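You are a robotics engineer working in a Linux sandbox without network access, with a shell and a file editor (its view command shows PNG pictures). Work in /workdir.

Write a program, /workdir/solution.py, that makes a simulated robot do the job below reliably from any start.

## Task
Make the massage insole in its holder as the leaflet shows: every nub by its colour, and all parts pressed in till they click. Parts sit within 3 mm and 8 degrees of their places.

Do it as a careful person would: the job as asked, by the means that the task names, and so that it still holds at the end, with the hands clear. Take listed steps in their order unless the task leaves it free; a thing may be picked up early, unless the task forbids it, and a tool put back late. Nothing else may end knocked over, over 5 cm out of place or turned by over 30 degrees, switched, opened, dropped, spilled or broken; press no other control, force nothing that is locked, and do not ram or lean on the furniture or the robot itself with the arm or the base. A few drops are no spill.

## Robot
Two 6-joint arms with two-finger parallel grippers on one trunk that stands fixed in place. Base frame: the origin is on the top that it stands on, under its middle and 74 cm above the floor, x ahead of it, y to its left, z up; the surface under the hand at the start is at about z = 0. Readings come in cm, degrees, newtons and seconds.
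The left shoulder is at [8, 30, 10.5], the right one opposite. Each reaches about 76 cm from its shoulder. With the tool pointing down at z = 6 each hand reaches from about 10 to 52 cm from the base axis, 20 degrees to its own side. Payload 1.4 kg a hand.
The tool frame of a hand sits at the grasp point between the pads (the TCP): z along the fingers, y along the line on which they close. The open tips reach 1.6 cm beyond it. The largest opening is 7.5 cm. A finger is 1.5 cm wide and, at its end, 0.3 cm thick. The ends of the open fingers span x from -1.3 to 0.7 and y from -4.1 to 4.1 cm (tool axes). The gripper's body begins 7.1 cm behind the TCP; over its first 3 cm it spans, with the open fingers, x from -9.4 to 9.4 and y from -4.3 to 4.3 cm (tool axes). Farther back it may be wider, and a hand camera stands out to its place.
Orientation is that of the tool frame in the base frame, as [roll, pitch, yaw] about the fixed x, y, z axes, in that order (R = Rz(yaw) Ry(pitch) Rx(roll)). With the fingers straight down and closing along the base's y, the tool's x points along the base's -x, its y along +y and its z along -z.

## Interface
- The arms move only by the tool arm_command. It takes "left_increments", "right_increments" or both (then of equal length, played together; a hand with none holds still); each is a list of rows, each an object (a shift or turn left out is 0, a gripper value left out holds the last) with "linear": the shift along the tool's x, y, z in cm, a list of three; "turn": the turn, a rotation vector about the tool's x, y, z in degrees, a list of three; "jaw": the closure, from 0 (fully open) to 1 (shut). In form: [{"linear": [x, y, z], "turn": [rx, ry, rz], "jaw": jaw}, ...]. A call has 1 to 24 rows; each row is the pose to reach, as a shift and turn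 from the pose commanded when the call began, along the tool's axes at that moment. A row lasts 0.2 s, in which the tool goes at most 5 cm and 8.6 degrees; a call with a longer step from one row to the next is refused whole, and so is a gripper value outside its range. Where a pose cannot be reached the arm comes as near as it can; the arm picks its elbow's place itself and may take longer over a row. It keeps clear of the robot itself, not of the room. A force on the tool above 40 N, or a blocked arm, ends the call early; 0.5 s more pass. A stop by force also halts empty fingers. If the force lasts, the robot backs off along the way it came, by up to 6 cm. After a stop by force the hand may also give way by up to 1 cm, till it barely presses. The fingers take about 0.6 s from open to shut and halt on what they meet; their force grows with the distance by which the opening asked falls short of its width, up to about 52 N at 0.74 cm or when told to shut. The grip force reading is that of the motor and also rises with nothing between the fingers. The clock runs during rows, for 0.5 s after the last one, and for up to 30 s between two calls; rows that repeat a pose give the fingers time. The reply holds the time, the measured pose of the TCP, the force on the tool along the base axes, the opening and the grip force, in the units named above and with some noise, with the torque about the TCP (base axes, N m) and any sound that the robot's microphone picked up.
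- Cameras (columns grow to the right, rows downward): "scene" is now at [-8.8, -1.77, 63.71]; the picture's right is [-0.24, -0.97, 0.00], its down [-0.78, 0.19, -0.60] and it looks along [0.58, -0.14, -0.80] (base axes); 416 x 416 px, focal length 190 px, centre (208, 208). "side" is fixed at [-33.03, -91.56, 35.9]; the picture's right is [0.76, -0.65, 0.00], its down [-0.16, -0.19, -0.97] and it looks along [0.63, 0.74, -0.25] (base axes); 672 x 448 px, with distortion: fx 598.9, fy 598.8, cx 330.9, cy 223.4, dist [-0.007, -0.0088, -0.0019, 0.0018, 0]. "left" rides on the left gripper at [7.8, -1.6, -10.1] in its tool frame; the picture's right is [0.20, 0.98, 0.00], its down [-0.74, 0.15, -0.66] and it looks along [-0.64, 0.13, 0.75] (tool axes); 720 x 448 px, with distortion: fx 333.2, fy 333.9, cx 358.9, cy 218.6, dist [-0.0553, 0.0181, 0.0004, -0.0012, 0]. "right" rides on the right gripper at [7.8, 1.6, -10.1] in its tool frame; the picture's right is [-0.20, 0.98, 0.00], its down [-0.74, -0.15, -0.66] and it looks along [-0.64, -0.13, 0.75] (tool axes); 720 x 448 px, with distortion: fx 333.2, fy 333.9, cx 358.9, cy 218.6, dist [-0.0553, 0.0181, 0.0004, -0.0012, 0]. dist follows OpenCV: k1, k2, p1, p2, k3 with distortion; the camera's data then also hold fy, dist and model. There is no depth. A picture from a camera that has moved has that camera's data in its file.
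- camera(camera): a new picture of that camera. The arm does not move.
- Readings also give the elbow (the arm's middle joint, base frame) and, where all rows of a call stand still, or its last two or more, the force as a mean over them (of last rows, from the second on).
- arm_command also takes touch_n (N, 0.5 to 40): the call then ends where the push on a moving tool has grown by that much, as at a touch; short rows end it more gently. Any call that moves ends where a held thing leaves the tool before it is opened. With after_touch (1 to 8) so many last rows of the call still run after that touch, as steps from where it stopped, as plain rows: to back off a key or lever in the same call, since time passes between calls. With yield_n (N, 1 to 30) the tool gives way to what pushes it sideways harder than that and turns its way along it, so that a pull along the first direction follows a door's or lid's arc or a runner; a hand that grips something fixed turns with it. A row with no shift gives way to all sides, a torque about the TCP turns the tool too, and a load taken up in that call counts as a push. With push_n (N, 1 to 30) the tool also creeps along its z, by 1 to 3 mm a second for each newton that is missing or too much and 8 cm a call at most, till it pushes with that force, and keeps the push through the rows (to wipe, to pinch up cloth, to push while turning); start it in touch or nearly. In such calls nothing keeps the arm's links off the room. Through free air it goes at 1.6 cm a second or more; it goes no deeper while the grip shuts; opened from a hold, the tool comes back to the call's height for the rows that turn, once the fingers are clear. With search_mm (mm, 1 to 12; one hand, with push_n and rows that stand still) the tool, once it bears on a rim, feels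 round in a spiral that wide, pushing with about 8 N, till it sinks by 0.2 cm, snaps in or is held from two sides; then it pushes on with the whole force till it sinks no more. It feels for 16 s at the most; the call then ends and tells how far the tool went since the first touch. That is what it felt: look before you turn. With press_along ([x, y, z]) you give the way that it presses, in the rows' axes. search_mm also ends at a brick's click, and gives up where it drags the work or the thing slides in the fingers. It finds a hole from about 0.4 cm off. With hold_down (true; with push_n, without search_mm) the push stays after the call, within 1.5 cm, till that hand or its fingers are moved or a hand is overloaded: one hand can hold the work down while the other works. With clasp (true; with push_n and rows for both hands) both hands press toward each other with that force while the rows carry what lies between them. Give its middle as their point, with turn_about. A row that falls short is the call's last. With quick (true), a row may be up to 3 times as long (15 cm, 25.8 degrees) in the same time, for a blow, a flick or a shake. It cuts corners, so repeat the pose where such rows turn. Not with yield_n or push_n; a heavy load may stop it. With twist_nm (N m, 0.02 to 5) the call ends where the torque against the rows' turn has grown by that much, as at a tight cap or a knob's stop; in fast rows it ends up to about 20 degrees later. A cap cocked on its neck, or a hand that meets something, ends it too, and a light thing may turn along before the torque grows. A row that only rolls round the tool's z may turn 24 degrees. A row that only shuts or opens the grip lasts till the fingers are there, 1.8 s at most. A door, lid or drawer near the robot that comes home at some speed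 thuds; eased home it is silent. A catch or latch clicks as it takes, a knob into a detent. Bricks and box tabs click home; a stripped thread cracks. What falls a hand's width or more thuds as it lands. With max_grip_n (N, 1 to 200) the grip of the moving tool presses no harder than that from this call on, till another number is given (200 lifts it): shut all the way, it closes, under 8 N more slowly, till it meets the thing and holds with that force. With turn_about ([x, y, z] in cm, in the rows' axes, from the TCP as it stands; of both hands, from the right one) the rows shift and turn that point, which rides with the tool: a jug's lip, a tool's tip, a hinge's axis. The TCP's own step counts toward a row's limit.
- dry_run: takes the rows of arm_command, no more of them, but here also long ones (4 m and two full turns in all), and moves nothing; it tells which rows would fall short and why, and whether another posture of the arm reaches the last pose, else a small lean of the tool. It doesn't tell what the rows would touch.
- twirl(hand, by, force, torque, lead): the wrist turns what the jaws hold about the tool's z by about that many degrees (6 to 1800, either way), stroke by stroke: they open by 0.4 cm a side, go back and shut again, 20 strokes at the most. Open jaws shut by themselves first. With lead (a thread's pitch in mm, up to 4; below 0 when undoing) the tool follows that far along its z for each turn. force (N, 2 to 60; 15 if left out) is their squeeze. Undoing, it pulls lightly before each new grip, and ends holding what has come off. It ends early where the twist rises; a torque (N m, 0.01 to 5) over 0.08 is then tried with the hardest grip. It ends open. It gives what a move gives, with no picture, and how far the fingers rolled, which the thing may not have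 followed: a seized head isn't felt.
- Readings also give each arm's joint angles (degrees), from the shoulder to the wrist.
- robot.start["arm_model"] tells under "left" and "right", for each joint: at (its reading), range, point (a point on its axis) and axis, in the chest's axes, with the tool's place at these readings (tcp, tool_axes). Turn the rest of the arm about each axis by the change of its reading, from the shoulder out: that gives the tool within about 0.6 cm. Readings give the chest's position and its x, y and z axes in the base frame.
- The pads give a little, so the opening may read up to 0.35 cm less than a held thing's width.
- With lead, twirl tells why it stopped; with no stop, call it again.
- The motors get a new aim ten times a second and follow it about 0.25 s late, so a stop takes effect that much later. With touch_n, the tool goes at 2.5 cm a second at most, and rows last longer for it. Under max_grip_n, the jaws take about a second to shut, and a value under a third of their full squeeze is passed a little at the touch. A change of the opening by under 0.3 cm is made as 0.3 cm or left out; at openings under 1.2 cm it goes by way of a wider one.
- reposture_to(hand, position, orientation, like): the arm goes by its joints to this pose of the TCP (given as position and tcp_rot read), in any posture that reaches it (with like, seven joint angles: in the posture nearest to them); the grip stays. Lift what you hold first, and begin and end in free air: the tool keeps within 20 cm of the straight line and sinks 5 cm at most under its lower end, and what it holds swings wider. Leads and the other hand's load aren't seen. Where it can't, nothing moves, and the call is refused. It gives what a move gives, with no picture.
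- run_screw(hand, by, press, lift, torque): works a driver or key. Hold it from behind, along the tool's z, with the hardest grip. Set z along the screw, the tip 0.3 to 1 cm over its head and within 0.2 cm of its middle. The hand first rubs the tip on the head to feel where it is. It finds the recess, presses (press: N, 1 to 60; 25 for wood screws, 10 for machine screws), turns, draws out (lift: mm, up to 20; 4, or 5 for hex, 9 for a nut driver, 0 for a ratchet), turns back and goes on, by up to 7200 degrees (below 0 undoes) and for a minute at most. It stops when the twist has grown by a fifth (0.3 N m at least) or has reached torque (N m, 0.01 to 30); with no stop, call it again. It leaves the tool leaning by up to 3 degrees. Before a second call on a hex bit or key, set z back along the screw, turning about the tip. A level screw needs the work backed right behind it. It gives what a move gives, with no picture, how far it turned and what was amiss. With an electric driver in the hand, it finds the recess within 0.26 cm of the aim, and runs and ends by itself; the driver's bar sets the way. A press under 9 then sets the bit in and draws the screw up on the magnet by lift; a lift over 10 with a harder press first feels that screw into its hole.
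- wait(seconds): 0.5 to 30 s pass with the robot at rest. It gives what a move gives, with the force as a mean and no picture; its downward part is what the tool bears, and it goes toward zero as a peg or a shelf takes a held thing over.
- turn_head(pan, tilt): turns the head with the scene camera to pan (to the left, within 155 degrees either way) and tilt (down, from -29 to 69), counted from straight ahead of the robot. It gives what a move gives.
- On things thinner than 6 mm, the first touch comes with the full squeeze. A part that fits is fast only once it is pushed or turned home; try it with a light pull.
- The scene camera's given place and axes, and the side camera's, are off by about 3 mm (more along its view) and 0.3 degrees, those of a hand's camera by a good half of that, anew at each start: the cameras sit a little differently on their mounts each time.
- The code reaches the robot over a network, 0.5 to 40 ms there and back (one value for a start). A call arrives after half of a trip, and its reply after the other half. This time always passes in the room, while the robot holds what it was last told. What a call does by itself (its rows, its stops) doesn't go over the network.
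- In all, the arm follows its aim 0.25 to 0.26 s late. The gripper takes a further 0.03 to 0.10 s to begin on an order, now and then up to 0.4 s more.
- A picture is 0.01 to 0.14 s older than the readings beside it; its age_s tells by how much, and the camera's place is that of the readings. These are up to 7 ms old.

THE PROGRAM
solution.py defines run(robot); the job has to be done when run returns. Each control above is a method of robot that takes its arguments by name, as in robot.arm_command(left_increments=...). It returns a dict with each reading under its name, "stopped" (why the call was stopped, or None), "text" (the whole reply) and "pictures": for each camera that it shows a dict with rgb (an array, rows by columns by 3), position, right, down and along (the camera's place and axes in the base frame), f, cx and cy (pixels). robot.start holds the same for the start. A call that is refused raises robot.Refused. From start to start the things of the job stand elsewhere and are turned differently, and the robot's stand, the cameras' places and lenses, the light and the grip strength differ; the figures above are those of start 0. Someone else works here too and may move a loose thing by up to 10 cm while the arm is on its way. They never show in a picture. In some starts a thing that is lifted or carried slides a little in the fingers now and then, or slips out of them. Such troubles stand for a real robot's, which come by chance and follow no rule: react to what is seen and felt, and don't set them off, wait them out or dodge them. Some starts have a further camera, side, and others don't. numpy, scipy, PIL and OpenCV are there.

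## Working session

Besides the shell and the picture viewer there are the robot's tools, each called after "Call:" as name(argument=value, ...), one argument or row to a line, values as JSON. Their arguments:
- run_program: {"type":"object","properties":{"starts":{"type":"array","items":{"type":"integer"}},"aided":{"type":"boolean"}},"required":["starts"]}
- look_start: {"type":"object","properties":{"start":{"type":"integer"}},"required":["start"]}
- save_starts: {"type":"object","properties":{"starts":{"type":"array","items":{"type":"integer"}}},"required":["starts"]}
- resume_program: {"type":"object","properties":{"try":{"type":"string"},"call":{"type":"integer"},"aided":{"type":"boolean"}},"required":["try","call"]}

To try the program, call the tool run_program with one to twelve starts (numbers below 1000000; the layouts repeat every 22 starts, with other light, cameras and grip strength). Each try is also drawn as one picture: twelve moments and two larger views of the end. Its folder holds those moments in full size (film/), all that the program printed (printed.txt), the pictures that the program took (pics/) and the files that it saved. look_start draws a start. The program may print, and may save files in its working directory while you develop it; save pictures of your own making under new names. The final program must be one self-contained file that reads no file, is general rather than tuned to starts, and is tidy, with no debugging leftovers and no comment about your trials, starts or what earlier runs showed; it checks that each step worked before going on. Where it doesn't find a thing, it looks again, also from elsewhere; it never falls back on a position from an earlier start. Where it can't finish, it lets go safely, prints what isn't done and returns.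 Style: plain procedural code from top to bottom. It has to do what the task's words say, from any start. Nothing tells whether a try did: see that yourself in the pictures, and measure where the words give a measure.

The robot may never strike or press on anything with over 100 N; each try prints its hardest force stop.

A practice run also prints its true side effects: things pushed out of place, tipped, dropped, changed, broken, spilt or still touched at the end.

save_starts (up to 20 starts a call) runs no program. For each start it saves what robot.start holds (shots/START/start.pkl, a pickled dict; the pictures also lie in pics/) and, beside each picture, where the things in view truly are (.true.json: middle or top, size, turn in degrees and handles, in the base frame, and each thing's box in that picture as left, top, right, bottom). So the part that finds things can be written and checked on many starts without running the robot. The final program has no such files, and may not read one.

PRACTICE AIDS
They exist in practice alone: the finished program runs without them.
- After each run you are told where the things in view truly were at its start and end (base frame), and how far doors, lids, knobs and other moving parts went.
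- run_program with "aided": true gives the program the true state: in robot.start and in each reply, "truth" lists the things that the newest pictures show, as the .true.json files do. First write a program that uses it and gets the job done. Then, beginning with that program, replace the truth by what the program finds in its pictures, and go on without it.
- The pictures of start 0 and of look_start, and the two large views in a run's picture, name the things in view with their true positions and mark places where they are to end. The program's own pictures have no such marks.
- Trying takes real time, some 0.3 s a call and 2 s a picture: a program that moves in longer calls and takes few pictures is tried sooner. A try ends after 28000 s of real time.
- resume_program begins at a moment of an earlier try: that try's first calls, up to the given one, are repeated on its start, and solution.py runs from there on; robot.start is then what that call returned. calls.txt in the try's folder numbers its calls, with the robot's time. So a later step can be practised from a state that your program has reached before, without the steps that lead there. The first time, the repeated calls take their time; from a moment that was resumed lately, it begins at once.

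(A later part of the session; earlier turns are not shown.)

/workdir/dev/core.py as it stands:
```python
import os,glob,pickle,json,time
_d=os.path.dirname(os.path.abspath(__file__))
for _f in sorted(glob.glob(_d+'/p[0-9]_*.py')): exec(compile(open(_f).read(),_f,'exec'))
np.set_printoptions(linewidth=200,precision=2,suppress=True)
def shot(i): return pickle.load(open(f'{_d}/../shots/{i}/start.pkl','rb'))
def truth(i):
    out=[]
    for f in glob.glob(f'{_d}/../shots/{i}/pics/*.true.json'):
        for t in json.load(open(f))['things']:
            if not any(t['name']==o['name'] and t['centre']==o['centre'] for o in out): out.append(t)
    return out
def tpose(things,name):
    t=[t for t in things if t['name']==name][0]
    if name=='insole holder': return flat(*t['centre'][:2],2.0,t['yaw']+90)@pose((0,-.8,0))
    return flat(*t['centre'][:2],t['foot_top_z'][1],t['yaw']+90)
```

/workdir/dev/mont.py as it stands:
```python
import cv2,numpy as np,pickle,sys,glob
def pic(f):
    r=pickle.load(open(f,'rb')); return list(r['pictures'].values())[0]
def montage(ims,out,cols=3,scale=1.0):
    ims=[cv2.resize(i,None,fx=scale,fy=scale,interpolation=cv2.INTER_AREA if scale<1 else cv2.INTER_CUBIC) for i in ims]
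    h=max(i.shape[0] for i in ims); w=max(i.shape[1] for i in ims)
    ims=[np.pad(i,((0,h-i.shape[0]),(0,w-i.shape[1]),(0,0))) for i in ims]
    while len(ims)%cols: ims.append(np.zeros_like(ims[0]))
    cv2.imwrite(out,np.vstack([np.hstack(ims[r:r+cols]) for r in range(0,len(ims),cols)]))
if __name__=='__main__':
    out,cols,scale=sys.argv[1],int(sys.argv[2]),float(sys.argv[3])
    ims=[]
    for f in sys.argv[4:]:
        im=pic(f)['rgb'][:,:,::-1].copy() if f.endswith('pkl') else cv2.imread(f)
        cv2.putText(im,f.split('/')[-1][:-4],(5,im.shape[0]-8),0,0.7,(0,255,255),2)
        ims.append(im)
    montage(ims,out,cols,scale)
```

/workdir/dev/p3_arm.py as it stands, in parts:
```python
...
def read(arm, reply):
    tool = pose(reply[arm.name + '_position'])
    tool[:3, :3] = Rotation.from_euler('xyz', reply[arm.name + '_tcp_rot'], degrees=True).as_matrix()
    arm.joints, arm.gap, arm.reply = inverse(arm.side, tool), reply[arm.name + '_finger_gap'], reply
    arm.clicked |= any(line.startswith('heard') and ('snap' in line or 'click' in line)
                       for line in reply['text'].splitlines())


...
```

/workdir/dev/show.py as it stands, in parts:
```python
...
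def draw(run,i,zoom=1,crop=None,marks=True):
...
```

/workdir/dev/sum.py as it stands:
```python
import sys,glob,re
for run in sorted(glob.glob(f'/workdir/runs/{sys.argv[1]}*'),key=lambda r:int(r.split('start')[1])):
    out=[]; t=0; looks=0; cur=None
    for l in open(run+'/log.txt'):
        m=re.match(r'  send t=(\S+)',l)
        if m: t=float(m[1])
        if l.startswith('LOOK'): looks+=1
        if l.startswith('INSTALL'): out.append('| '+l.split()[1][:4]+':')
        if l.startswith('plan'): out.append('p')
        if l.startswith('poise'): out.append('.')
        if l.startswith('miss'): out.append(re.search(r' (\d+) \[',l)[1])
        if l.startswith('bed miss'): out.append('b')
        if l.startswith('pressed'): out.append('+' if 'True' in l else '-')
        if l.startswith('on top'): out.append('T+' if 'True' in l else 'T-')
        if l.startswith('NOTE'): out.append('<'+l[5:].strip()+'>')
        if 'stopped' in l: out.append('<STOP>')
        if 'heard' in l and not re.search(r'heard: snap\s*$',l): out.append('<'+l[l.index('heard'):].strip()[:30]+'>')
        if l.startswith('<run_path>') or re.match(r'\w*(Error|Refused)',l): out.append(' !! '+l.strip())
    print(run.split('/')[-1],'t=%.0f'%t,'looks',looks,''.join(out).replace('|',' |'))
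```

Call:
run_program(
  starts=[2,4,5,7,8,9,10,11,12,13,14,15],
)

```text
start 2: the program ran to its end; ended at 483 s after 320 calls; force stops 0; side effects: none; picture: runs/017_start2/film.png
truly, at the start (base frame, cm): insole holder middle [36.6, 5.3, 1.5], turned -96.0 degrees; moulded footbed middle [36.1, 23.8, 2.1], turned -96.0 degrees; heel cushion middle [30.5, 37.3, 1.9], turned -96.0 degrees; arch support middle [42.4, 36.0, 2.1], turned -96.0 degrees; black massage nub middle [32.2, -13.8, 2.1], turned -100.0 degrees; yellow massage nub middle [44.0, -15.8, 2.1], turned -100.0 degrees; blue massage nub middle [26.3, -12.8, 2.1], turned -100.0 degrees; black massage nub middle [37.1, -20.7, 2.1], turned -100.0 degrees; yellow massage nub middle [31.2, -19.7, 2.1], turned -100.0 degrees; yellow massage nub middle [25.3, -18.7, 2.1], turned -100.0 degrees; blue massage nub middle [36.1, -26.6, 2.1], turned -100.0 degrees; blue massage nub middle [30.2, -25.6, 2.1], turned -100.0 degrees; black massage nub middle [24.2, -24.6, 2.1], turned -100.0 degrees; black massage nub middle [38.1, -14.8, 2.1], turned -100.0 degrees; footbed board middle [36.7, 29.6, 0.9], turned -96.0 degrees; nub board middle [33.9, -21.7, 0.9], turned -100.0 degrees
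truly, at the end (base frame, cm): insole holder middle [36.6, 5.3, 1.5], turned -96.0 degrees; moulded footbed middle [36.4, 4.5, 2.4], turned -96.0 degrees; heel cushion middle [26.7, 6.5, 2.9], turned -104.0 degrees; arch support middle [34.0, 4.8, 3.1], turned -96.0 degrees; black massage nub middle [30.2, 5.9, 3.1], turned -81.0 degrees; yellow massage nub middle [46.7, 2.1, 3.1], turned -80.0 degrees; blue massage nub middle [41.2, 3.8, 3.1], turned -171.0 degrees; black massage nub middle [44.2, 3.8, 3.1], turned -80.0 degrees; yellow massage nub middle [43.4, 0.8, 3.1], turned -80.0 degrees; yellow massage nub middle [41.0, 6.8, 3.1], turned -50.0 degrees; blue massage nub middle [40.2, 0.9, 3.1], turned 10.0 degrees; blue massage nub middle [44.2, 6.8, 3.1], turned -65.0 degrees; black massage nub middle [47.2, 5.1, 3.1], turned -36.0 degrees; black massage nub middle [38.2, 4.1, 3.1], turned -50.0 degrees; footbed board middle [36.7, 29.6, 0.9], turned -96.0 degrees; nub board middle [33.8, -21.7, 0.9], turned -100.0 degrees

start 4: the program ran to its end; ended at 117 s after 87 calls; force stops 0; side effects: none; picture: runs/017_start4/film.png
truly, at the start (base frame, cm): insole holder middle [32.1, 7.8, 1.5], turned -84.0 degrees; moulded footbed middle [31.7, 27.6, 2.1], turned -90.0 degrees; heel cushion middle [24.7, 40.4, 1.9], turned -90.0 degrees; arch support middle [36.7, 40.4, 2.1], turned -90.0 degrees; black massage nub middle [28.3, -13.9, 2.1], turned -92.0 degrees; yellow massage nub middle [40.3, -14.3, 2.1], turned -92.0 degrees; blue massage nub middle [22.3, -13.7, 2.1], turned -92.0 degrees; black massage nub middle [34.1, -20.1, 2.1], turned -92.0 degrees; yellow massage nub middle [28.1, -19.9, 2.1], turned -92.0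 degrees; yellow massage nub middle [22.1, -19.7, 2.1], turned -92.0 degrees; blue massage nub middle [33.9, -26.1, 2.1], turned -92.0 degrees; blue massage nub middle [27.9, -25.9, 2.1], turned -92.0 degrees; black massage nub middle [21.9, -25.7, 2.1], turned -92.0 degrees; black massage nub middle [34.3, -14.1, 2.1], turned -92.0 degrees; footbed board middle [31.7, 33.4, 0.9], turned -90.0 degrees; nub board middle [31.0, -21.5, 0.9], turned -92.0 degrees
truly, at the end (base frame, cm): insole holder middle [32.1, 7.8, 1.5], turned -84.0 degrees; moulded footbed middle [32.2, 7.1, 2.4], turned -84.0 degrees; heel cushion middle [24.7, 40.4, 1.9], turned -90.0 degrees; arch support middle [36.7, 40.4, 2.1], turned -90.0 degrees; black massage nub middle [25.8, 7.1, 3.1], turned -53.0 degrees; yellow massage nub middle [40.3, -14.3, 2.1], turned -92.0 degrees; blue massage nub middle [22.3, -13.7, 2.1], turned -92.0 degrees; black massage nub middle [34.1, -20.1, 2.1], turned -92.0 degrees; yellow massage nub middle [28.1, -19.9, 2.1], turned -92.0 degrees; yellow massage nub middle [22.1, -19.7, 2.1], turned -92.0 degrees; blue massage nub middle [33.9, -26.1, 2.1], turned -92.0 degrees; blue massage nub middle [27.9, -25.9, 2.1], turned -92.0 degrees; black massage nub middle [21.9, -25.7, 2.1], turned -92.0 degrees; black massage nub middle [34.3, -14.1, 2.1], turned -92.0 degrees; nub board middle [31.0, -21.5, 0.9], turned -92.0 degrees; massage insole leaflet middle [58.5, 8.3, 13.3], turned -89.0 degrees
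k, arm, thing)
    ~~~~~~^^^^^^^^^^^^^^^^^^
  File "solution.py", line 747, in locate
    raise Trouble(f'the {thing.name} is not to be found')
<run_path>.Trouble: the heel cushion is not to be found

start 5: the program ran to its end; ended at 85 s after 62 calls; force stops 0; side effects: none; picture: runs/017_start5/film.png
truly, at the start (base frame, cm): insole holder middle [32.2, 11.7, 1.5], turned -85.0 degrees; moulded footbed middle [31.1, 27.7, 2.1], turned -90.0 degrees; heel cushion middle [24.0, 40.5, 1.9], turned -90.0 degrees; arch support middle [36.0, 40.5, 2.1], turned -90.0 degrees; black massage nub middle [28.2, -13.2, 2.1], turned -92.0 degrees; yellow massage nub middle [40.2, -13.7, 2.1], turned -92.0 degrees; blue massage nub middle [22.2, -13.0, 2.1], turned -92.0 degrees; black massage nub middle [34.0, -19.5, 2.1], turned -92.0 degrees; yellow massage nub middle [28.0, -19.2, 2.1], turned -92.0 degrees; yellow massage nub middle [22.0, -19.0, 2.1], turned -92.0 degrees; blue massage nub middle [33.7, -25.5, 2.1], turned -92.0 degrees; blue massage nub middle [27.7, -25.2, 2.1], turned -92.0 degrees; black massage nub middle [21.7, -25.0, 2.1], turned -92.0 degrees; black massage nub middle [34.2, -13.5, 2.1], turned -92.0 degrees; footbed board middle [31.0, 33.5, 0.9], turned -90.0 degrees; nub board middle [30.9, -20.8, 0.9], turned -92.0 degrees
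truly, at the end (base frame, cm): insole holder middle [32.2, 11.7, 1.5], turned -85.0 degrees; moulded footbed middle [32.4, 10.8, 2.4], turned -85.0 degrees; heel cushion middle [24.0, 40.5, 1.9], turned -90.0 degrees; arch support middle [36.0, 40.5, 2.1], turned -90.0 degrees; black massage nub middle [26.0, 11.0, 3.1], turned -70.0 degrees; yellow massage nub middle [40.2, -13.7, 2.1], turned -92.0 degrees; blue massage nub middle [22.2, -13.0, 2.1], turned -92.0 degrees; black massage nub middle [33.9, -19.5, 2.1], turned -92.0 degrees; yellow massage nub middle [27.9, -19.2, 2.1], turned -92.0 degrees; yellow massage nub middle [22.0, -19.0, 2.1], turned -92.0 degrees; blue massage nub middle [33.7, -25.4, 2.1], turned -92.0 degrees; blue massage nub middle [27.7, -25.2, 2.1], turned -92.0 degrees; black massage nub middle [21.7, -25.0, 2.1], turned -92.0 degrees; black massage nub middle [34.2, -13.5, 2.1], turned -92.0 degrees; nub board middle [30.9, -20.8, 0.9], turned -92.0 degrees; massage insole leaflet middle [58.4, 11.4, 13.3], turned -91.0 degrees
k, arm, thing)
    ~~~~~~^^^^^^^^^^^^^^^^^^
  File "solution.py", line 747, in locate
    raise Trouble(f'the {thing.name} is not to be found')
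<run_path>.Trouble: the heel cushion is not to be found

start 7: the program ran to its end; ended at 290 s after 201 calls; force stops 0; side effects: massage arch is still touched; picture: runs/017_start7/film.png
truly, at the start (base frame, cm): insole holder middle [32.8, -18.7, 1.5], turned -87.0 degrees; moulded footbed middle [29.9, 6.7, 2.1], turned -94.0 degrees; heel cushion middle [23.8, 20.0, 1.9], turned -94.0 degrees; arch support middle [35.8, 19.2, 2.1], turned -94.0 degrees; black massage nub middle [25.0, -35.8, 2.1], turned -84.0 degrees; yellow massage nub middle [36.9, -34.6, 2.1], turned -84.0 degrees; blue massage nub middle [19.0, -36.4, 2.1], turned -84.0 degrees; black massage nub middle [31.6, -41.2, 2.1], turned -84.0 degrees; yellow massage nub middle [25.6, -41.8, 2.1], turned -84.0 degrees; yellow massage nub middle [19.6, -42.4, 2.1], turned -84.0 degrees; blue massage nub middle [32.2, -47.1, 2.1], turned -84.0 degrees; blue massage nub middle [26.2, -47.7, 2.1], turned -84.0 degrees; black massage nub middle [20.2, -48.3, 2.1], turned -84.0 degrees; black massage nub middle [31.0, -35.2, 2.1], turned -84.0 degrees; nub board middle [28.7, -42.9, 0.9], turned -84.0 degrees; work t-shirt middle [30.2, 48.2, 4.8], its own corners (two of the hem, then the upper outer ends) [[31.1, 38.8, 0.8], [28.3, 49.2, 0.6], [43.1, 40.1, 1.6], [24.3, 41.3, 0.5]], the middle of its top edge [33.5, 59.2, 0.8], 12% lying open
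truly, at the end (base frame, cm): insole holder middle [32.8, -18.7, 1.5], turned -87.0 degrees; moulded footbed middle [32.8, -19.6, 2.4], turned -87.0 degrees; heel cushion middle [22.9, -19.1, 2.9], turned -93.0 degrees; arch support middle [30.6, -19.6, 3.7], turned -92.0 degrees; black massage nub middle [26.5, -19.2, 3.1], turned -57.0 degrees; yellow massage nub middle [36.9, -34.6, 2.1], turned -84.0 degrees; blue massage nub middle [19.0, -36.4, 2.1], turned -84.0 degrees; black massage nub middle [31.6, -41.2, 2.1], turned -84.0 degrees; yellow massage nub middle [25.6, -41.8, 2.1], turned -84.0 degrees; yellow massage nub middle [19.6, -42.4, 2.1], turned -84.0 degrees; blue massage nub middle [32.2, -47.1, 2.1], turned -84.0 degrees; blue massage nub middle [26.2, -47.7, 2.1], turned -84.0 degrees; black massage nub middle [20.2, -48.3, 2.1], turned -84.0 degrees; black massage nub middle [31.0, -35.2, 2.1], turned -84.0 degrees; nub board middle [28.7, -42.9, 0.9], turned -84.0 degrees; massage insole leaflet middle [58.7, -14.0, 13.3], turned -90.0 degrees
part)
    ~~~~~~~^^^^^^^^^^^^
  File "solution.py", line 953, in install
    raise Trouble(f'the {part.name} does not go into its hole')
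<run_path>.Trouble: the arch support does not go into its hole

start 8: the program ran to its end; ended at 385 s after 264 calls; force stops 0; side effects: massage nub8 is still touched; picture: runs/017_start8/film.png
truly, at the start (base frame, cm): insole holder middle [32.8, 8.7, 1.5], turned -94.0 degrees; moulded footbed middle [31.6, 27.0, 2.1], turned -88.0 degrees; heel cushion middle [24.0, 39.6, 1.9], turned -88.0 degrees; arch support middle [36.0, 40.0, 2.1], turned -88.0 degrees; black massage nub middle [27.7, -13.1, 2.1], turned -92.0 degrees; yellow massage nub middle [39.7, -13.5, 2.1], turned -92.0 degrees; blue massage nub middle [21.7, -12.9, 2.1], turned -92.0 degrees; black massage nub middle [33.5, -19.3, 2.1], turned -92.0 degrees; yellow massage nub middle [27.5, -19.1, 2.1], turned -92.0 degrees; yellow massage nub middle [21.5, -18.9, 2.1], turned -92.0 degrees; blue massage nub middle [27.3, -25.1, 2.1], turned -92.0 degrees; black massage nub middle [21.3, -24.9, 2.1], turned -92.0 degrees; black massage nub middle [33.7, -13.3, 2.1], turned -92.0 degrees; footbed board middle [31.3, 32.8, 0.9], turned -88.0 degrees; nub board middle [30.5, -20.7, 0.9], turned -92.0 degrees; massage insole leaflet middle [59.5, 4.4, 13.3], turned -90.0 degrees
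truly, at the end (base frame, cm): insole holder middle [32.8, 8.7, 1.5], turned -94.0 degrees; moulded footbed middle [32.8, 7.9, 2.4], turned -93.0 degrees; heel cushion middle [23.0, 9.4, 2.9], turned -94.0 degrees; arch support middle [30.3, 8.1, 3.1], turned -93.0 degrees; black massage nub middle [26.5, 9.0, 3.1], turned -78.0 degrees; yellow massage nub middle [39.7, -13.6, 2.1], turned -92.0 degrees; blue massage nub middle [21.7, -12.9, 2.1], turned -92.0 degrees; black massage nub middle [40.6, 7.6, 3.1], turned -78.0 degrees; yellow massage nub middle [27.5, -19.1, 2.1], turned -92.0 degrees; yellow massage nub middle [21.5, -18.9, 2.1], turned -92.0 degrees; blue massage nub middle [27.3, -25.1, 2.1], turned -92.0 degrees; black massage nub middle [43.5, 9.1, 3.2], turned -36.0 degrees; black massage nub middle [34.6, 7.6, 3.1], turned -167.0 degrees; footbed board middle [31.3, 32.8, 0.9], turned -88.0 degrees; massage insole leaflet middle [59.5, 4.4, 13.3], turned -90.0 degrees; nub board middle [30.4, -20.7, 0.9], turned -92.0 degrees
k, part)
    ~~~~~~~^^^^^^^^^^^^
  File "solution.py", line 953, in install
    raise Trouble(f'the {part.name} does not go into its hole')
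<run_path>.Trouble: the black nub does not go into its hole

start 9: the program ran to its end; ended at 485 s after 326 calls; force stops 0; side effects: none; picture: runs/017_start9/film.png
truly, at the start (base frame, cm): insole holder middle [31.8, 7.9, 1.5], turned -89.0 degrees; moulded footbed middle [30.8, 24.1, 2.1], turned -94.0 degrees; heel cushion middle [24.6, 37.3, 1.9], turned -94.0 degrees; arch support middle [36.6, 36.5, 2.1], turned -94.0 degrees; black massage nub middle [27.4, -13.2, 2.1], turned -88.0 degrees; yellow massage nub middle [39.4, -12.8, 2.1], turned -88.0 degrees; blue massage nub middle [21.4, -13.4, 2.1], turned -88.0 degrees; black massage nub middle [33.6, -19.0, 2.1], turned -88.0 degrees; yellow massage nub middle [27.6, -19.2, 2.1], turned -88.0 degrees; yellow massage nub middle [21.6, -19.4, 2.1], turned -88.0 degrees; blue massage nub middle [33.8, -25.0, 2.1], turned -88.0 degrees; blue massage nub middle [27.8, -25.2, 2.1], turned -88.0 degrees; black massage nub middle [21.8, -25.4, 2.1], turned -88.0 degrees; black massage nub middle [33.4, -13.0, 2.1], turned -88.0 degrees; footbed board middle [31.1, 29.9, 0.9], turned -94.0 degrees; nub board middle [30.7, -20.6, 0.9], turned -88.0 degrees
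truly, at the end (base frame, cm): insole holder middle [31.8, 7.9, 1.5], turned -89.0 degrees; moulded footbed middle [31.7, 7.0, 2.4], turned -90.0 degrees; heel cushion middle [21.9, 8.0, 2.9], turned -95.0 degrees; arch support middle [29.3, 7.1, 3.1], turned -90.0 degrees; black massage nub middle [25.4, 7.8, 3.1], turned -75.0 degrees; yellow massage nub middle [42.2, 5.8, 3.1], turned -74.0 degrees; blue massage nub middle [36.6, 6.9, 3.1], turned -59.0 degrees; black massage nub middle [39.6, 7.2, 3.1], turned -58.0 degrees; yellow massage nub middle [39.1, 4.2, 3.1], turned -73.0 degrees; yellow massage nub middle [36.1, 9.8, 3.1], turned -45.0 degrees; blue massage nub middle [35.9, 3.9, 3.1], turned -59.0 degrees; blue massage nub middle [39.3, 10.2, 3.1], turned -27.0 degrees; black massage nub middle [42.4, 8.8, 3.1], turned -14.0 degrees; black massage nub middle [33.6, 6.8, 3.1], turned -150.0 degrees; footbed board middle [31.1, 29.9, 0.9], turned -94.0 degrees; nub board middle [30.6, -20.7, 0.9], turned -88.0 degrees

start 10: the program ran to its end; ended at 480 s after 333 calls; force stops 0; side effects: none; picture: runs/017_start10/film.png
truly, at the start (base frame, cm): insole holder middle [30.9, -19.0, 1.5], turned -92.0 degrees; moulded footbed middle [31.3, 7.2, 2.1], turned -89.0 degrees; heel cushion middle [23.9, 19.8, 1.9], turned -89.0 degrees; arch support middle [35.9, 20.1, 2.1], turned -89.0 degrees; black massage nub middle [28.0, -34.0, 2.1], turned -90.0 degrees; yellow massage nub middle [40.0, -34.0, 2.1], turned -90.0 degrees; blue massage nub middle [22.0, -34.0, 2.1], turned -90.0 degrees; black massage nub middle [34.0, -40.0, 2.1], turned -90.0 degrees; yellow massage nub middle [28.0, -40.0, 2.1], turned -90.0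 degrees; yellow massage nub middle [22.0, -40.0, 2.1], turned -90.0 degrees; blue massage nub middle [34.0, -46.0, 2.1], turned -90.0 degrees; blue massage nub middle [28.0, -46.0, 2.1], turned -90.0 degrees; black massage nub middle [22.0, -46.0, 2.1], turned -90.0 degrees; black massage nub middle [34.0, -34.0, 2.1], turned -90.0 degrees; footbed board middle [31.1, 13.0, 0.9], turned -89.0 degrees; work t-shirt middle [30.2, 48.2, 4.8], its own corners (two of the hem, then the upper outer ends) [[31.1, 38.8, 0.8], [28.3, 49.2, 0.6], [43.1, 40.1, 1.6], [24.3, 41.3, 0.5]], the middle of its top edge [33.5, 59.2, 0.8], 12% lying open
truly, at the end (base frame, cm): insole holder middle [30.9, -19.0, 1.5], turned -92.0 degrees; moulded footbed middle [30.8, -19.8, 2.4], turned -91.0 degrees; heel cushion middle [21.0, -18.6, 2.9], turned -87.0 degrees; arch support middle [28.4, -19.6, 3.1], turned -92.0 degrees; black massage nub middle [24.5, -18.9, 3.1], turned -52.0 degrees; yellow massage nub middle [41.2, -21.3, 3.1], turned -75.0 degrees; blue massage nub middle [35.7, -20.0, 3.1], turned -15.0 degrees; black massage nub middle [38.7, -19.8, 3.1], turned -62.0 degrees; yellow massage nub middle [38.1, -22.8, 3.1], turned -61.0 degrees; yellow massage nub middle [35.2, -17.1, 3.1], turned 0.0 degrees; blue massage nub middle [34.9, -23.0, 3.1], turned -46.0 degrees; blue massage nub middle [38.4, -16.8, 3.1], turned -31.0 degrees; black massage nub middle [41.5, -18.2, 3.1], turned -31.0 degrees; black massage nub middle [32.7, -20.0, 3.1], turned -61.0 degrees; footbed board middle [31.0, 13.0, 0.9], turned -88.0 degrees; work t-shirt middle [30.2, 48.2, 4.8], its own corners (two of the hem, then the upper outer ends) [[31.1, 38.8, 0.8], [28.3, 49.2, 0.6], [43.1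, 40.1, 1.6], [24.3, 41.3, 0.5]], the middle of its top edge [33.5, 59.2, 0.8], 12% lying open

start 11: the program ran to its end; ended at 431 s after 294 calls; force stops 0; side effects: none; picture: runs/017_start11/film.png
truly, at the start (base frame, cm): insole holder middle [31.6, 8.7, 1.5], turned -92.0 degrees; moulded footbed middle [31.8, 26.5, 2.1], turned -91.0 degrees; heel cushion middle [25.0, 39.4, 1.9], turned -91.0 degrees; arch support middle [37.0, 39.2, 2.1], turned -91.0 degrees; black massage nub middle [24.9, -15.2, 2.1], turned -77.0 degrees; yellow massage nub middle [36.6, -12.6, 2.1], turned -77.0 degrees; blue massage nub middle [19.0, -16.5, 2.1], turned -77.0 degrees; black massage nub middle [32.0, -19.8, 2.1], turned -77.0 degrees; yellow massage nub middle [26.2, -21.1, 2.1], turned -77.0 degrees; yellow massage nub middle [20.3, -22.4, 2.1], turned -77.0 degrees; blue massage nub middle [33.3, -25.6, 2.1], turned -77.0 degrees; blue massage nub middle [27.5, -26.9, 2.1], turned -77.0 degrees; black massage nub middle [21.6, -28.2, 2.1], turned -77.0 degrees; black massage nub middle [30.7, -13.9, 2.1], turned -77.0 degrees; footbed board middle [31.9, 32.3, 0.9], turned -91.0 degrees; nub board middle [29.4, -21.9, 0.9], turned -77.0 degrees
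truly, at the end (base frame, cm): insole holder middle [31.6, 8.7, 1.5], turned -92.0 degrees; moulded footbed middle [31.5, 7.9, 2.4], turned -92.0 degrees; heel cushion middle [21.7, 9.3, 2.9], turned -95.0 degrees; arch support middle [29.0, 8.1, 3.1], turned -92.0 degrees; black massage nub middle [25.2, 8.9, 3.1], turned -62.0 degrees; yellow massage nub middle [41.9, 6.2, 3.1], turned -61.0 degrees; blue massage nub middle [36.3, 7.5, 3.1], turned -32.0 degrees; black massage nub middle [39.3, 7.7, 3.1], turned -47.0 degrees; yellow massage nub middle [38.7, 4.7, 3.1], turned -166.0 degrees; yellow massage nub middle [35.9, 10.5, 3.1], turned -2.0 degrees; blue massage nub middle [35.5, 4.6, 3.1], turned -46.0 degrees; blue massage nub middle [39.2, 10.7, 3.1], turned -17.0 degrees; black massage nub middle [42.2, 9.2, 3.1], turned 13.0 degrees; black massage nub middle [33.3, 7.6, 3.1], turned -150.0 degrees; footbed board middle [31.9, 32.3, 0.9], turned -91.0 degrees; nub board middle [29.4, -22.0, 0.9], turned -77.0 degrees

start 12: the program ran to its end; ended at 417 s after 293 calls; force stops 0; side effects: none; picture: runs/017_start12/film.png
truly, at the start (base frame, cm): insole holder middle [30.8, 6.8, 1.5], turned -101.0 degrees; moulded footbed middle [32.4, 26.1, 2.1], turned -84.0 degrees; heel cushion middle [23.9, 38.1, 1.9], turned -84.0 degrees; arch support middle [35.9, 39.4, 2.1], turned -84.0 degrees; black massage nub middle [28.0, -13.2, 2.1], turned -90.0 degrees; yellow massage nub middle [40.0, -13.1, 2.1], turned -90.0 degrees; blue massage nub middle [22.0, -13.2, 2.1], turned -90.0 degrees; black massage nub middle [34.0, -19.1, 2.1], turned -90.0 degrees; yellow massage nub middle [28.0, -19.2, 2.1], turned -90.0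 degrees; yellow massage nub middle [22.0, -19.2, 2.1], turned -90.0 degrees; blue massage nub middle [34.1, -25.1, 2.1], turned -90.0 degrees; blue massage nub middle [28.1, -25.2, 2.1], turned -90.0 degrees; black massage nub middle [22.1, -25.2, 2.1], turned -90.0 degrees; black massage nub middle [34.0, -13.1, 2.1], turned -90.0 degrees; footbed board middle [31.7, 31.9, 0.9], turned -84.0 degrees; nub board middle [31.0, -20.6, 0.9], turned -90.0 degrees
truly, at the end (base frame, cm): insole holder middle [30.8, 6.8, 1.5], turned -101.0 degrees; moulded footbed middle [30.6, 6.0, 2.4], turned -101.0 degrees; heel cushion middle [21.1, 8.9, 2.9], turned -97.0 degrees; arch support middle [28.2, 6.6, 3.1], turned -101.0 degrees; black massage nub middle [24.5, 8.0, 3.1], turned -55.0 degrees; yellow massage nub middle [40.6, 2.8, 3.1], turned -70.0 degrees; blue massage nub middle [35.3, 4.9, 3.1], turned -86.0 degrees; black massage nub middle [38.3, 4.6, 3.1], turned -54.0 degrees; yellow massage nub middle [37.2, 1.8, 3.1], turned -70.0 degrees; yellow massage nub middle [35.4, 7.9, 3.1], turned -160.0 degrees; blue massage nub middle [34.0, 2.2, 3.1], turned -70.0 degrees; blue massage nub middle [38.6, 7.6, 3.1], turned -41.0 degrees; black massage nub middle [41.4, 5.7, 3.1], turned -10.0 degrees; black massage nub middle [32.3, 5.5, 3.1], turned -54.0 degrees; footbed board middle [31.7, 31.9, 0.9], turned -84.0 degrees; nub board middle [31.0, -20.7, 0.9], turned -90.0 degrees

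start 13: the program ran to its end; ended at 417 s after 289 calls; force stops 0; side effects: none; picture: runs/017_start13/film.png
truly, at the start (base frame, cm): insole holder middle [31.7, 7.9, 1.5], turned -104.0 degrees; moulded footbed middle [31.0, 26.6, 2.1], turned -92.0 degrees; heel cushion middle [24.3, 39.6, 1.9], turned -92.0 degrees; arch support middle [36.3, 39.2, 2.1], turned -92.0 degrees; black massage nub middle [25.9, -15.9, 2.1], turned -80.0 degrees; yellow massage nub middle [37.7, -13.8, 2.1], turned -80.0 degrees; blue massage nub middle [20.0, -16.9, 2.1], turned -80.0 degrees; black massage nub middle [32.9, -20.7, 2.1], turned -80.0 degrees; yellow massage nub middle [27.0, -21.8, 2.1], turned -80.0 degrees; yellow massage nub middle [21.0, -22.8, 2.1], turned -80.0 degrees; blue massage nub middle [33.9, -26.6, 2.1], turned -80.0 degrees; blue massage nub middle [28.0, -27.7, 2.1], turned -80.0 degrees; black massage nub middle [22.1, -28.7, 2.1], turned -80.0 degrees; black massage nub middle [31.8, -14.8, 2.1], turned -80.0 degrees; footbed board middle [31.1, 32.4, 0.9], turned -92.0 degrees; nub board middle [30.2, -22.7, 0.9], turned -80.0 degrees
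truly, at the end (base frame, cm): insole holder middle [31.7, 7.9, 1.5], turned -104.0 degrees; moulded footbed middle [31.5, 7.1, 2.4], turned -104.0 degrees; heel cushion middle [22.2, 10.5, 2.9], turned -109.0 degrees; arch support middle [29.1, 7.8, 3.1], turned -105.0 degrees; black massage nub middle [25.5, 9.4, 3.1], turned -59.0 degrees; yellow massage nub middle [41.3, 3.3, 3.1], turned -58.0 degrees; blue massage nub middle [36.2, 5.8, 3.1], turned -148.0 degrees; black massage nub middle [39.1, 5.3, 3.1], turned -149.0 degrees; yellow massage nub middle [37.9, 2.5, 3.1], turned -132.0 degrees; yellow massage nub middle [36.4, 8.8, 3.1], turned -14.0 degrees; blue massage nub middle [34.8, 3.1, 3.1], turned -43.0 degrees; blue massage nub middle [39.6, 8.3, 3.1], turned -15.0 degrees; black massage nub middle [42.2, 6.2, 3.1], turned 17.0 degrees; black massage nub middle [33.2, 6.5, 3.1], turned -43.0 degrees; footbed board middle [31.1, 32.4, 0.9], turned -92.0 degrees; nub board middle [30.1, -22.8, 0.9], turned -80.0 degrees

start 14: the program ran to its end; ended at 426 s after 290 calls; force stops 0; side effects: none; picture: runs/017_start14/film.png
truly, at the start (base frame, cm): insole holder middle [32.4, -18.4, 1.5], turned -86.0 degrees; moulded footbed middle [31.9, 6.0, 2.1], turned -91.0 degrees; heel cushion middle [25.1, 18.9, 1.9], turned -91.0 degrees; arch support middle [37.1, 18.7, 2.1], turned -91.0 degrees; black massage nub middle [27.4, -34.9, 2.1], turned -92.0 degrees; yellow massage nub middle [39.4, -35.2, 2.1], turned -92.0 degrees; blue massage nub middle [21.4, -34.7, 2.1], turned -92.0 degrees; black massage nub middle [33.2, -41.0, 2.1], turned -92.0 degrees; yellow massage nub middle [27.2, -40.9, 2.1], turned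 -92.0 degrees; yellow massage nub middle [21.2, -40.7, 2.1], turned -92.0 degrees; blue massage nub middle [33.0, -47.0, 2.1], turned -92.0 degrees; blue massage nub middle [27.0, -46.9, 2.1], turned -92.0 degrees; black massage nub middle [21.0, -46.7, 2.1], turned -92.0 degrees; black massage nub middle [33.4, -35.0, 2.1], turned -92.0 degrees; work t-shirt middle [30.2, 48.2, 4.8], its own corners (two of the hem, then the upper outer ends) [[31.1, 38.8, 0.8], [28.3, 49.2, 0.6], [43.1, 40.1, 1.6], [24.3, 41.3, 0.5]], the middle of its top edge [33.5, 59.2, 0.8], 12% lying open; footbed board middle [32.0, 11.8, 0.9], turned -91.0 degrees
truly, at the end (base frame, cm): insole holder middle [32.4, -18.4, 1.5], turned -86.0 degrees; moulded footbed middle [32.4, -19.2, 2.4], turned -86.0 degrees; heel cushion middle [22.5, -19.0, 3.1], turned -89.0 degrees; arch support middle [29.9, -19.3, 3.1], turned -87.0 degrees; black massage nub middle [26.0, -18.9, 3.1], turned -56.0 degrees; yellow massage nub middle [42.9, -19.6, 3.1], turned -71.0 degrees; blue massage nub middle [37.2, -19.0, 3.1], turned -10.0 degrees; black massage nub middle [40.2, -18.4, 3.1], turned -56.0 degrees; yellow massage nub middle [39.9, -21.5, 3.1], turned -40.0 degrees; yellow massage nub middle [36.5, -16.0, 3.1], turned -10.0 degrees; blue massage nub middle [36.7, -21.9, 3.1], turned -41.0 degrees; blue massage nub middle [39.7, -15.5, 3.1], turned -42.0 degrees; black massage nub middle [42.8, -16.6, 3.1], turned -26.0 degrees; black massage nub middle [34.2, -19.2, 3.1], turned -56.0 degrees; work t-shirt middle [30.2, 48.2, 4.8], its own corners (two of the hem, then the upper outer ends) [[31.1, 38.8, 0.8], [28.3, 49.2, 0.6], [43.1, 40.1, 1.6], [24.3, 41.3, 0.5]], the middle of its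 top edge [33.5, 59.2, 0.8], 12% lying open; footbed board middle [31.9, 11.8, 0.9], turned -91.0 degrees

start 15: the program ran to its end; ended at 465 s after 319 calls; force stops 0; side effects: none; picture: runs/017_start15/film.png
truly, at the start (base frame, cm): insole holder middle [30.7, -18.1, 1.5], turned -82.0 degrees; moulded footbed middle [31.8, 7.3, 2.1], turned -92.0 degrees; heel cushion middle [25.1, 20.3, 1.9], turned -92.0 degrees; arch support middle [37.1, 19.9, 2.1], turned -92.0 degrees; black massage nub middle [27.5, -34.8, 2.1], turned -96.0 degrees; yellow massage nub middle [39.4, -36.0, 2.1], turned -96.0 degrees; blue massage nub middle [21.5, -34.1, 2.1], turned -96.0 degrees; black massage nub middle [32.8, -41.3, 2.1], turned -96.0 degrees; yellow massage nub middle [26.9, -40.7, 2.1], turned -96.0 degrees; yellow massage nub middle [20.9, -40.1, 2.1], turned -96.0 degrees; blue massage nub middle [32.2, -47.3, 2.1], turned -96.0 degrees; blue massage nub middle [26.2, -46.7, 2.1], turned -96.0 degrees; black massage nub middle [20.3, -46.1, 2.1], turned -96.0 degrees; black massage nub middle [33.4, -35.4, 2.1], turned -96.0 degrees; footbed board middle [31.9, 13.1, 0.9], turned -92.0 degrees; work t-shirt middle [30.2, 48.2, 4.8], its own corners (two of the hem, then the upper outer ends) [[31.1, 38.8, 0.8], [28.3, 49.2, 0.6], [43.1, 40.1, 1.6], [24.3, 41.3, 0.5]], the middle of its top edge [33.5, 59.2, 0.8], 12% lying open
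truly, at the end (base frame, cm): insole holder middle [30.7, -18.1, 1.5], turned -82.0 degrees; moulded footbed middle [30.8, -18.8, 2.4], turned -82.0 degrees; heel cushion middle [20.9, -19.2, 2.9], turned -85.0 degrees; arch support middle [28.4, -19.0, 3.1], turned -83.0 degrees; black massage nub middle [24.4, -19.0, 3.1], turned -55.0 degrees; yellow massage nub middle [41.3, -18.5, 3.1], turned -66.0 degrees; blue massage nub middle [35.6, -18.3, 3.1], turned 8.0 degrees; black massage nub middle [38.6, -17.6, 3.1], turned -52.0 degrees; yellow massage nub middle [38.5, -20.6, 3.1], turned -67.0 degrees; yellow massage nub middle [34.7, -15.4, 3.1], turned 9.0 degrees; blue massage nub middle [35.4, -21.3, 3.1], turned -51.0 degrees; blue massage nub middle [37.9, -14.6, 3.1], turned -36.0 degrees; black massage nub middle [41.1, -15.5, 3.1], turned -22.0 degrees; black massage nub middle [32.7, -18.7, 3.1], turned -67.0 degrees; footbed board middle [31.9, 13.1, 0.9], turned -92.0 degrees; work t-shirt middle [30.2, 48.2, 4.8], its own corners (two of the hem, then the upper outer ends) [[31.1, 38.8, 0.8], [28.3, 49.2, 0.6], [43.1, 40.1, 1.6], [24.3, 41.3, 0.5]], the middle of its top edge [33.5, 59.2, 0.8], 12% lying open
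```

```bash
cd /workdir/dev; python3 sum.py 017
```

```text
017_start2 t=483 looks 68 ppb..b...b | blac:pp0.1+ | heel:pp0.1-T+ | arch:pp0....1+ | blac:p0....1+ | blac:p0....1....2...3+ | blac:p0.1+ | blue:pp0....1+ | blue:p0....1+ | blue:p0....1...2....3+ | yell:pp0..1+ | yell:p0...1+ | yell:p0..1+
017_start4 t=116 looks 21 ppb..b...b...b.. | blac:pp0....1....2+ | heel:p !! <run_path>.Trouble: the heel cushion is not to be found
017_start5 t=85 looks 17 ppb | blac:pp0..1+ | heel:p !! <run_path>.Trouble: the heel cushion is not to be found
017_start7 t=290 looks 48 ppb.b.b..b. | blac:pp0..1+ | heel:pp0..1+ | arch:pp0..1.2....3....4....50...1....2..3....4..50...1...2..3....4....50...1.2....3..4....5 !! <run_path>.Trouble: the arch support does not go into its hole
017_start8 t=385 looks 62 ppb....b.b.b | blac:pp0.1+ | heel:pp0....1<heard: pop>+ | arch:pp0...1+ | blac:p0....1....2.3+ | blac:p0.1+ | blac:p0.<STOP>1.2.3.4.50....1..2....3...4....50.1....2....3..4....50....1....2....3..4....5 !! <run_path>.Trouble: the black nub does not go into its hole
017_start9 t=485 looks 70 ppb..b...b...b. | blac:pp0...1...2+ | heel:pp0.1+ | arch:pp0....1.2+ | blac:p0....1....2....3.4+ | blac:p0.1+ | blac:p0....1+ | blue:pp0....1+ | blue:p0....1.2+ | blue:p0..1+ | yell:p0....1+ | yell:p0...1.2+ | yell:p0..1+
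017_start10 t=480 looks 69 ppb | blac:pp0....1+ | heel:pp0.1....2....3....4....50....1-T+ | arch:pp0...1....2...3+ | blac:p0....1..2+ | blac:p0.1+ | blac:p0.1+ | blue:p0...1+ | blue:p0..1+ | blue:p0.1+ | yell:p0....1+ | yell:p0.1+ | yell:p0....1+
017_start11 t=431 looks 64 ppb | blac:pp0...1+ | heel:pp0..1+ | arch:pp0....1+ | blac:p0.1+ | blac:p0....1+ | blac:p0.1+ | blue:pp0...1+ | blue:p0..1....2+ | blue:p0..1....2+ | yell:p0....1...2+ | yell:p0...1....2+ | yell:p0...1+
017_start12 t=417 looks 63 ppb.b...b...b. | blac:pp0....1+ | heel:pp0..1-T+ | arch:pp0...1+ | blac:p0...1+ | blac:p0....1+ | blac:p0....1+ | blue:p0.1+ | blue:p0..1+ | blue:p0..1+ | yell:p0....1+ | yell:p0..1+ | yell:p0....1+
017_start13 t=417 looks 63 ppb....b.b...b... | blac:pp0.1+ | heel:pp0....1+ | arch:pp0...1+ | blac:p0....1...2+ | blac:p0....1+ | blac:p0..1+ | blue:p0.1+ | blue:p0..1+ | blue:p0..1+ | yell:p0....1+ | yell:p0....1+ | yell:p0..1+
017_start14 t=426 looks 62 ppb | blac:pp0.1+ | heel:pp0.1...2<heard: pop>+ | arch:pp0....1+ | blac:pp0..1+ | blac:p0....1+ | blac:p0..1+ | blue:p0...1+ | blue:p0....1+ | blue:p0....1+ | yell:p0...1+ | yell:p0...1+ | yell:p0....1...2+
017_start15 t=465 looks 70 ppb.b....b | blac:pp0.1+ | heel:pp0.1....2+ | arch:pp0..1+ | blac:p0....1.2+ | blac:p0...1+ | blac:p0...1.2..3....4+ | blue:p0....1+ | blue:p0..1+ | blue:p0...1+ | yell:pp0...1..2+ | yell:p0.1...2+ | yell:pp0.1+
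```

```bash
cd /workdir/runs; for s in 14 8; do awk '/^INSTALL/{n++} n==2' 017_start$s/log.txt | grep -v "^  fit\|^  learn\|^LOOK" | tail -7 | cut -c1-200; echo; done; awk '/^INSTALL/{n++} n==6' 017_start8/log.txt | grep -v "^  fit\|^  learn\|^LOOK" | sed -n 9,22p | cut -c1-330; awk '/^INSTALL/{n++} n==6' 017_start8/log.txt | grep "^miss" | cut -c1-70 | sed -n '6,12p'
```

```text
  send t=98.7 left 7 None  at [ 21.49 -18.62   4.66] slack [-0.02  2.31  0.53  1.95  0.23  0.06] F [-0.8, 4.0, 3.7] gap 3.86 32.6  
miss heel cushion 2 [-0.   -0.01  0.57  0.35 -0.98 -0.06] in tool [-0.21  0.   -0.53] held [0.29 0.02 1.74]
  send t=101.0 left 8 None  at [ 21.3  -18.29   3.88] slack [-0.03  7.62  4.23  6.14  0.68  0.16] F [-0.2, -1.2, 21.4] gap 3.86 32.2  heard: snap
  send t=102.2 left 3 None  at [ 21.58 -18.68   4.59] slack [ 0.1   0.54  0.42  0.54 -0.18  0.03] F [2.1, -3.7, 3.6] gap 3.86 31.2  heard: pop
pressed heel cushion True
  send t=103.5 left 1 0.38  at [ 21.6  -18.79   4.76] slack [ 0.05  0.62  0.59  0.62 -0.32 -0.05] F [2.3, -6.1, 2.7] gap 4.66 0.1  
  send t=105.1 left 5 None  at [ 21.57 -18.81   7.92] slack [ 0.02  0.68 -0.38  0.27 -0.27 -0.  ] F [-3.4, 10.3, -2.8] gap 4.66 0.1  

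  send t=105.5 left 7 None  at [24.2   9.45  4.6 ] slack [-0.03  0.81  0.55 -0.51  0.5  -0.03] F [1.6, -1.0, 4.7] gap 3.85 32.5  
miss heel cushion 1 [-0.    0.01  0.59  0.91  0.63  0.02] in tool [-0.   -0.   -0.59] held [-0.03  0.01  1.59]
  send t=107.8 left 8 None  at [24.31  9.43  4.29] slack [-0.03  3.72  3.2  -4.58  2.18 -0.18] F [-0.6, -0.6, 21.0] gap 3.85 32.5  heard: snap
  send t=109.0 left 3 None  at [24.24  9.35  4.44] slack [-0.04  0.1   0.22 -0.29  0.31  0.06] F [2.0, -1.6, 3.2] gap 3.85 32.5  heard: pop
pressed heel cushion True
  send t=109.9 left 1 0.38  at [24.28  9.39  4.45] slack [ 0.15  0.06  0.27 -0.36  0.44  0.15] F [-0.8, 0.5, 1.8] gap 4.65 0.0  heard: snap
  send t=111.5 left 5 None  at [24.23  9.41  7.34] slack [ 0.06 -1.   -0.32  0.07  0.39  0.18] F [-1.2, 0.5, -2.6] gap 4.65 0.1  

  send t=224.7 right 4 1.0 {'max_grip_n': 35} at [ 20.52 -25.11   3.72] slack [-0.09  0.4   0.29 -0.34  0.4  -0.19] F [-1.0, 1.1, 1.8] gap 1.12 33.3  
  send t=226.6 right 4 None  at [ 20.44 -25.23   7.27] slack [ 0.09 -0.07 -0.66  0.24  0.34  0.19] F [0.0, 0.5, -1.1] gap 1.15 27.9  
  send t=230.4 right 16 None  at [42.9   8.49  7.34] slack [ 0.26  1.11 -1.22  0.71 -0.71 -0.69] F [-4.3, -4.9, -2.6] gap 1.15 27.6  
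miss black nub 0 [-0.25  0.06 -1.76 -1.81  2.02  0.53] in tool [0.93 0.2  1.5 ] held [ 0.5  -0.02  1.96]
  send t=232.7 right 8 None  at [42.74  8.59  6.08] slack [-0.01  0.39  0.01  0.36  0.41  0.46] F [-4.7, -7.2, -1.2] gap 1.18 0.0  
poise short [ 0.61 -0.11  0.06  0.12] height 0.55
  send t=233.8 right 7 None  at [42.72  8.45  6.15] slack [0. 0. 0. 0. 0. 0.] F [1.4, 1.0, 1.4] gap 0.0 10.6 stopped in row 1 (right hand): the held thing left the tool; the commanded pose is now the measured one stopped in row 1 (right hand): the held thing left the tool; the commanded pose is now the measured one
miss black nub 1 [ 0.12  0.03 -0.51 -1.07  0.46 -0.  ] in tool [ 0.12 -0.06  0.5 ] held [ 0.5  -0.02  1.96]
  send t=236.2 right 8 None  at [42.78  8.47  6.01] slack [-0.1   0.05 -0.31  0.44  0.14  0.07] F [-0.9, -2.2, -0.5] gap 0.0 9.7  
poise short [ 0.5  -0.22  0.04 -0.26] height 0.45
  send t=238.2 right 7 None  at [42.74  8.5   5.7 ] slack [-0.03  2.68  1.4   1.73 -0.02  0.04] F [-2.6, -3.8, 5.2] gap 0.0 10.7  
miss black nub 2 [ 0.01 -0.   -0.35 -0.93  0.67  0.25] in tool [ 0.15 -0.01  0.32] held [ 0.5  -0.02  1.96]
  send t=240.5 right 8 None  at [42.92  8.57  6.05] slack [-0.01 -0.46 -0.    0.56  0.42  0.43] F [1.1, 0.3, -0.1] gap 0.0 10.3  
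poise short [0.71 0.15 0.07 0.11] height 0.64
miss black nub 5 [-0.05 -0.01 -0.37 -0.44  0.73 -0.28] in tool [0.19 0
miss black nub 0 [-0.1  -0.18 -0.54 -1.08  0.89 -0.17] in tool [ 0.41 
miss black nub 1 [-0.02 -0.12 -0.39 -0.67  0.61 -0.14] in tool [ 0.25 
miss black nub 2 [-0.16 -0.05 -0.38 -0.61  0.89  0.05] in tool [0.3  0
miss black nub 3 [-0.04 -0.16 -0.37 -0.84  0.52  0.01] in tool [ 0.27 
miss black nub 4 [ 0.08 -0.01 -0.32 -0.54  0.29 -0.02] in tool [ 0.08 
miss black nub 5 [ 0.06  0.42 -0.15  0.28  0.26  0.21] in tool [-0.23 
```

```bash
cd /workdir/runs; awk '/^INSTALL/{n++} n==3' 017_start7/log.txt | grep "^plan\|^held\|orange\|^miss\|max_grip" | head -16 | cut -c1-170; for s in 4 5; do grep survey 017_start$s/log.txt | tail -3;  awk '/^INSTALL/{n++} n==2' 017_start$s/log.txt | grep "green" | cut -c1-100 | head -5; done
```

```text
plan arch support left score 10.4 tilt 30 turns -90 -90
  fit 22 orange n 57 share 0.95 at [36.68 19.88  1.67] yaw -4.8 slant 0.1 moved [ 0.28 -0.12 -0.13 -0.04  0.06 14.17] sd [0.05 0.01 0.08 0.49 0.46 0.49]
plan arch support left score 10.7 tilt 30 turns -90 -90
  fit 23 orange n 60 share 1.00 at [36.83 19.7   1.42] yaw -4.0 slant 0.8 moved [ 0.15 -0.18 -0.25  0.77  0.2   0.82] sd [0.01 0.03 0.02 0.35 0.38 0.66]
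  fit 24 orange n 59 share 0.98 at [36.78 19.51  1.38] yaw -3.8 slant 0.6 moved [-0.05 -0.19 -0.04 -0.25  0.13  0.18] sd [0.01 0.04 0.02 0.34 0.34 0.75]
held [0.37 0.02 2.05] wanted [0.55 0.   1.9 ]
  send t=126.1 left 4 1.0 {'max_grip_n': 35} at [36.75 20.18  3.05] slack [ 0.2   0.25  0.2  -0.05  0.24  0.09] F [0.2, 0.5, 0.4] gap 4.37 34.2  
  fit 25 orange n 10 share 0.23 at [ 0.21 -0.01  1.95] yaw 89.8 slant 150.0 moved [-0.16 -0.01 -0.11 -0.01  0.03  0.11] sd [0.05 0.05 0.09 0.39 0.4  0.77]
miss arch support 0 [-0.13  0.22 -1.86  1.82  1.42  0.26] in tool [ 1.17 -0.16  1.46] held [0.37 0.   2.05]
  fit 26 orange n 37 share 0.84 at [0.06 0.01 1.96] yaw 90.8 slant 149.9 moved [-0.31  0.01 -0.09 -0.13  0.11  1.16] sd [0.04 0.03 0.06 0.38 0.35 0.42]
miss arch support 1 [ 0.05  0.12 -0.   -0.61  0.85  0.93] in tool [ 0.1   0.05 -0.06] held [0.06 0.01 1.96]
  fit 27 orange n 38 share 0.86 at [0.06 0.02 1.97] yaw 91.1 slant 149.9 moved [-0.31  0.02 -0.08 -0.17  0.12  1.46] sd [0.04 0.02 0.05 0.38 0.34 0.4 ]
miss arch support 2 [-0.04 -0.09  0.09 -1.14  1.09  0.29] in tool [-0.12 -0.04 -0.03] held [0.06 0.02 1.97]
  fit 28 orange n 37 share 0.84 at [0.05 0.02 1.97] yaw 91.1 slant 149.9 moved [-0.31  0.02 -0.08 -0.17  0.15  1.47] sd [0.04 0.02 0.05 0.38 0.34 0.4 ]
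miss arch support 3 [ 0.21 -0.16  0.03 -1.22  0.55  0.04] in tool [-0.16  0.2   0.06] held [0.05 0.02 1.97]
  fit 29 orange n 37 share 0.84 at [0.06 0.02 1.97] yaw 91.2 slant 149.9 moved [-0.31  0.02 -0.09 -0.18  0.15  1.51] sd [0.04 0.02 0.05 0.38 0.34 0.39]
survey heel cushion 0.45 [-19.4   0.4   1.8] 0
survey arch support 0.66 [36.2 40.2  1.8] -27
survey heel cushion 0.46 [-19.4   0.4   1.8] 0
  fit 18 green n 0 share 0.00 at [-16.   -3.6   1.8] yaw 0.0 slant 0.0 moved [0. 0. 0. 0. 0. 0.] sd 
  fit 18 green n 5 share 0.08 at [-1.79 -7.2   1.83] yaw -0.2 slant 0.0 moved [-0.39 -0.6   0.03 -0.
  fit 19 green n 0 share 0.00 at [-15.8  -3.6   1.8] yaw 0.0 slant 0.0 moved [0. 0. 0. 0. 0. 0.] sd 
  fit 19 green n 5 share 0.08 at [-1.51 -6.78  1.85] yaw -0.2 slant 0.0 moved [-0.11 -0.98  0.05 -0.
  fit 20 green n 0 share 0.00 at [-16.51  -3.6    1.81] yaw -0.0 slant 0.0 moved [-0.31 -0.    0.01 
survey heel cushion 0.42 [52.   7.6  1.8] 0
survey arch support 0.70 [35.6 40.4  1.8] -27
survey heel cushion 0.44 [51.8  7.6  1.8] 0
  fit 14 green n 10 share 0.17 at [51.37  8.37  1.83] yaw 0.1 slant 0.0 moved [-0.23  0.97  0.03 -0.
  fit 14 green n 10 share 0.17 at [51.37  8.37  1.83] yaw 0.1 slant 0.0 moved [-0.23  0.97  0.03 -0.
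  fit 15 green n 20 share 0.33 at [51.53  8.84  1.77] yaw -0.1 slant 0.0 moved [-0.87  0.84 -0.03 -0
  fit 15 green n 18 share 0.30 at [51.44  8.81  1.83] yaw -0.1 slant 0.0 moved [-0.36  1.01  0.03 -0
  fit 16 green n 6 share 0.10 at [50.36  6.54  1.75] yaw 0.0 slant 0.0 moved [-1.04 -0.46 -0.05  0. 
```

```bash
cd /workdir/dev; awk '/^INSTALL/{n++} n==6' ../runs/017_start8/log.txt | grep "^plan\|^held\|black n \|LOOK" | head -9 | cut -c1-150; python3 - <<'E'
from show import *
import re
r='/workdir/runs/017_start7'; r8='/workdir/runs/017_start8'
L=open(r8+'/log.txt').read().split('INSTALL')[6]; k=[int(x) for x in re.findall(r'LOOK (\d+)',L)]
c=(220,40,500,260)
montage([draw(r,24,1.8,c),draw(r,25,1.8,c),draw(r,27,1.8,c),draw(r8,k[1],1.8,c),draw(r8,k[2],1.8,c),draw(r8,k[3],1.8,c)],'/workdir/tmp/a.png',3)
E
grep -h max_grip ../runs/017_start*/log.txt | awk '{for(i=1;i<=NF;i++) if($i=="gap" && $(i+1)>2 && $(i+1)<4.8) printf "%s/%s ", $(i+1), $(i+2)}'
```

```text
plan black nub right score 11.5 tilt 24 turns -30 45
LOOK 37 right
LOOK 38 right
held [0.54 0.13 1.98] wanted [0.46 0.   1.91]
LOOK 39 right
  fit 39 black n 21 share 0.78 at [ 0.5  -0.02  1.96] yaw 147.5 slant 156.1 moved [-0.03 -0.02 -0.02 -0.01  0.    0.01] sd [0.02 0.01 0.04 0.3  0.3  0
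LOOK 40 right
  fit 40 black n 5 share 0.17 at [0.53 0.02 1.99] yaw 147.5 slant 156.1 moved [-0.01  0.02  0.01  0.   -0.   -0.  ] sd [0.03 0.01 0.05 0.3  0.3  0.3 ]
LOOK 41 right
3.72/30.2 4.31/30.4 3.7/30.4 2.35/30.9 3.71/34.1 2.37/33.9 3.7/32.0 2.39/32.3 3.71/29.4 4.34/34.5 3.7/28.9 4.35/33.5 3.71/29.9 2.37/32.3 3.7/33.1 4.37/34.2 3.7/30.0 2.38/30.2 3.7/29.1 2.38/30.8 
```

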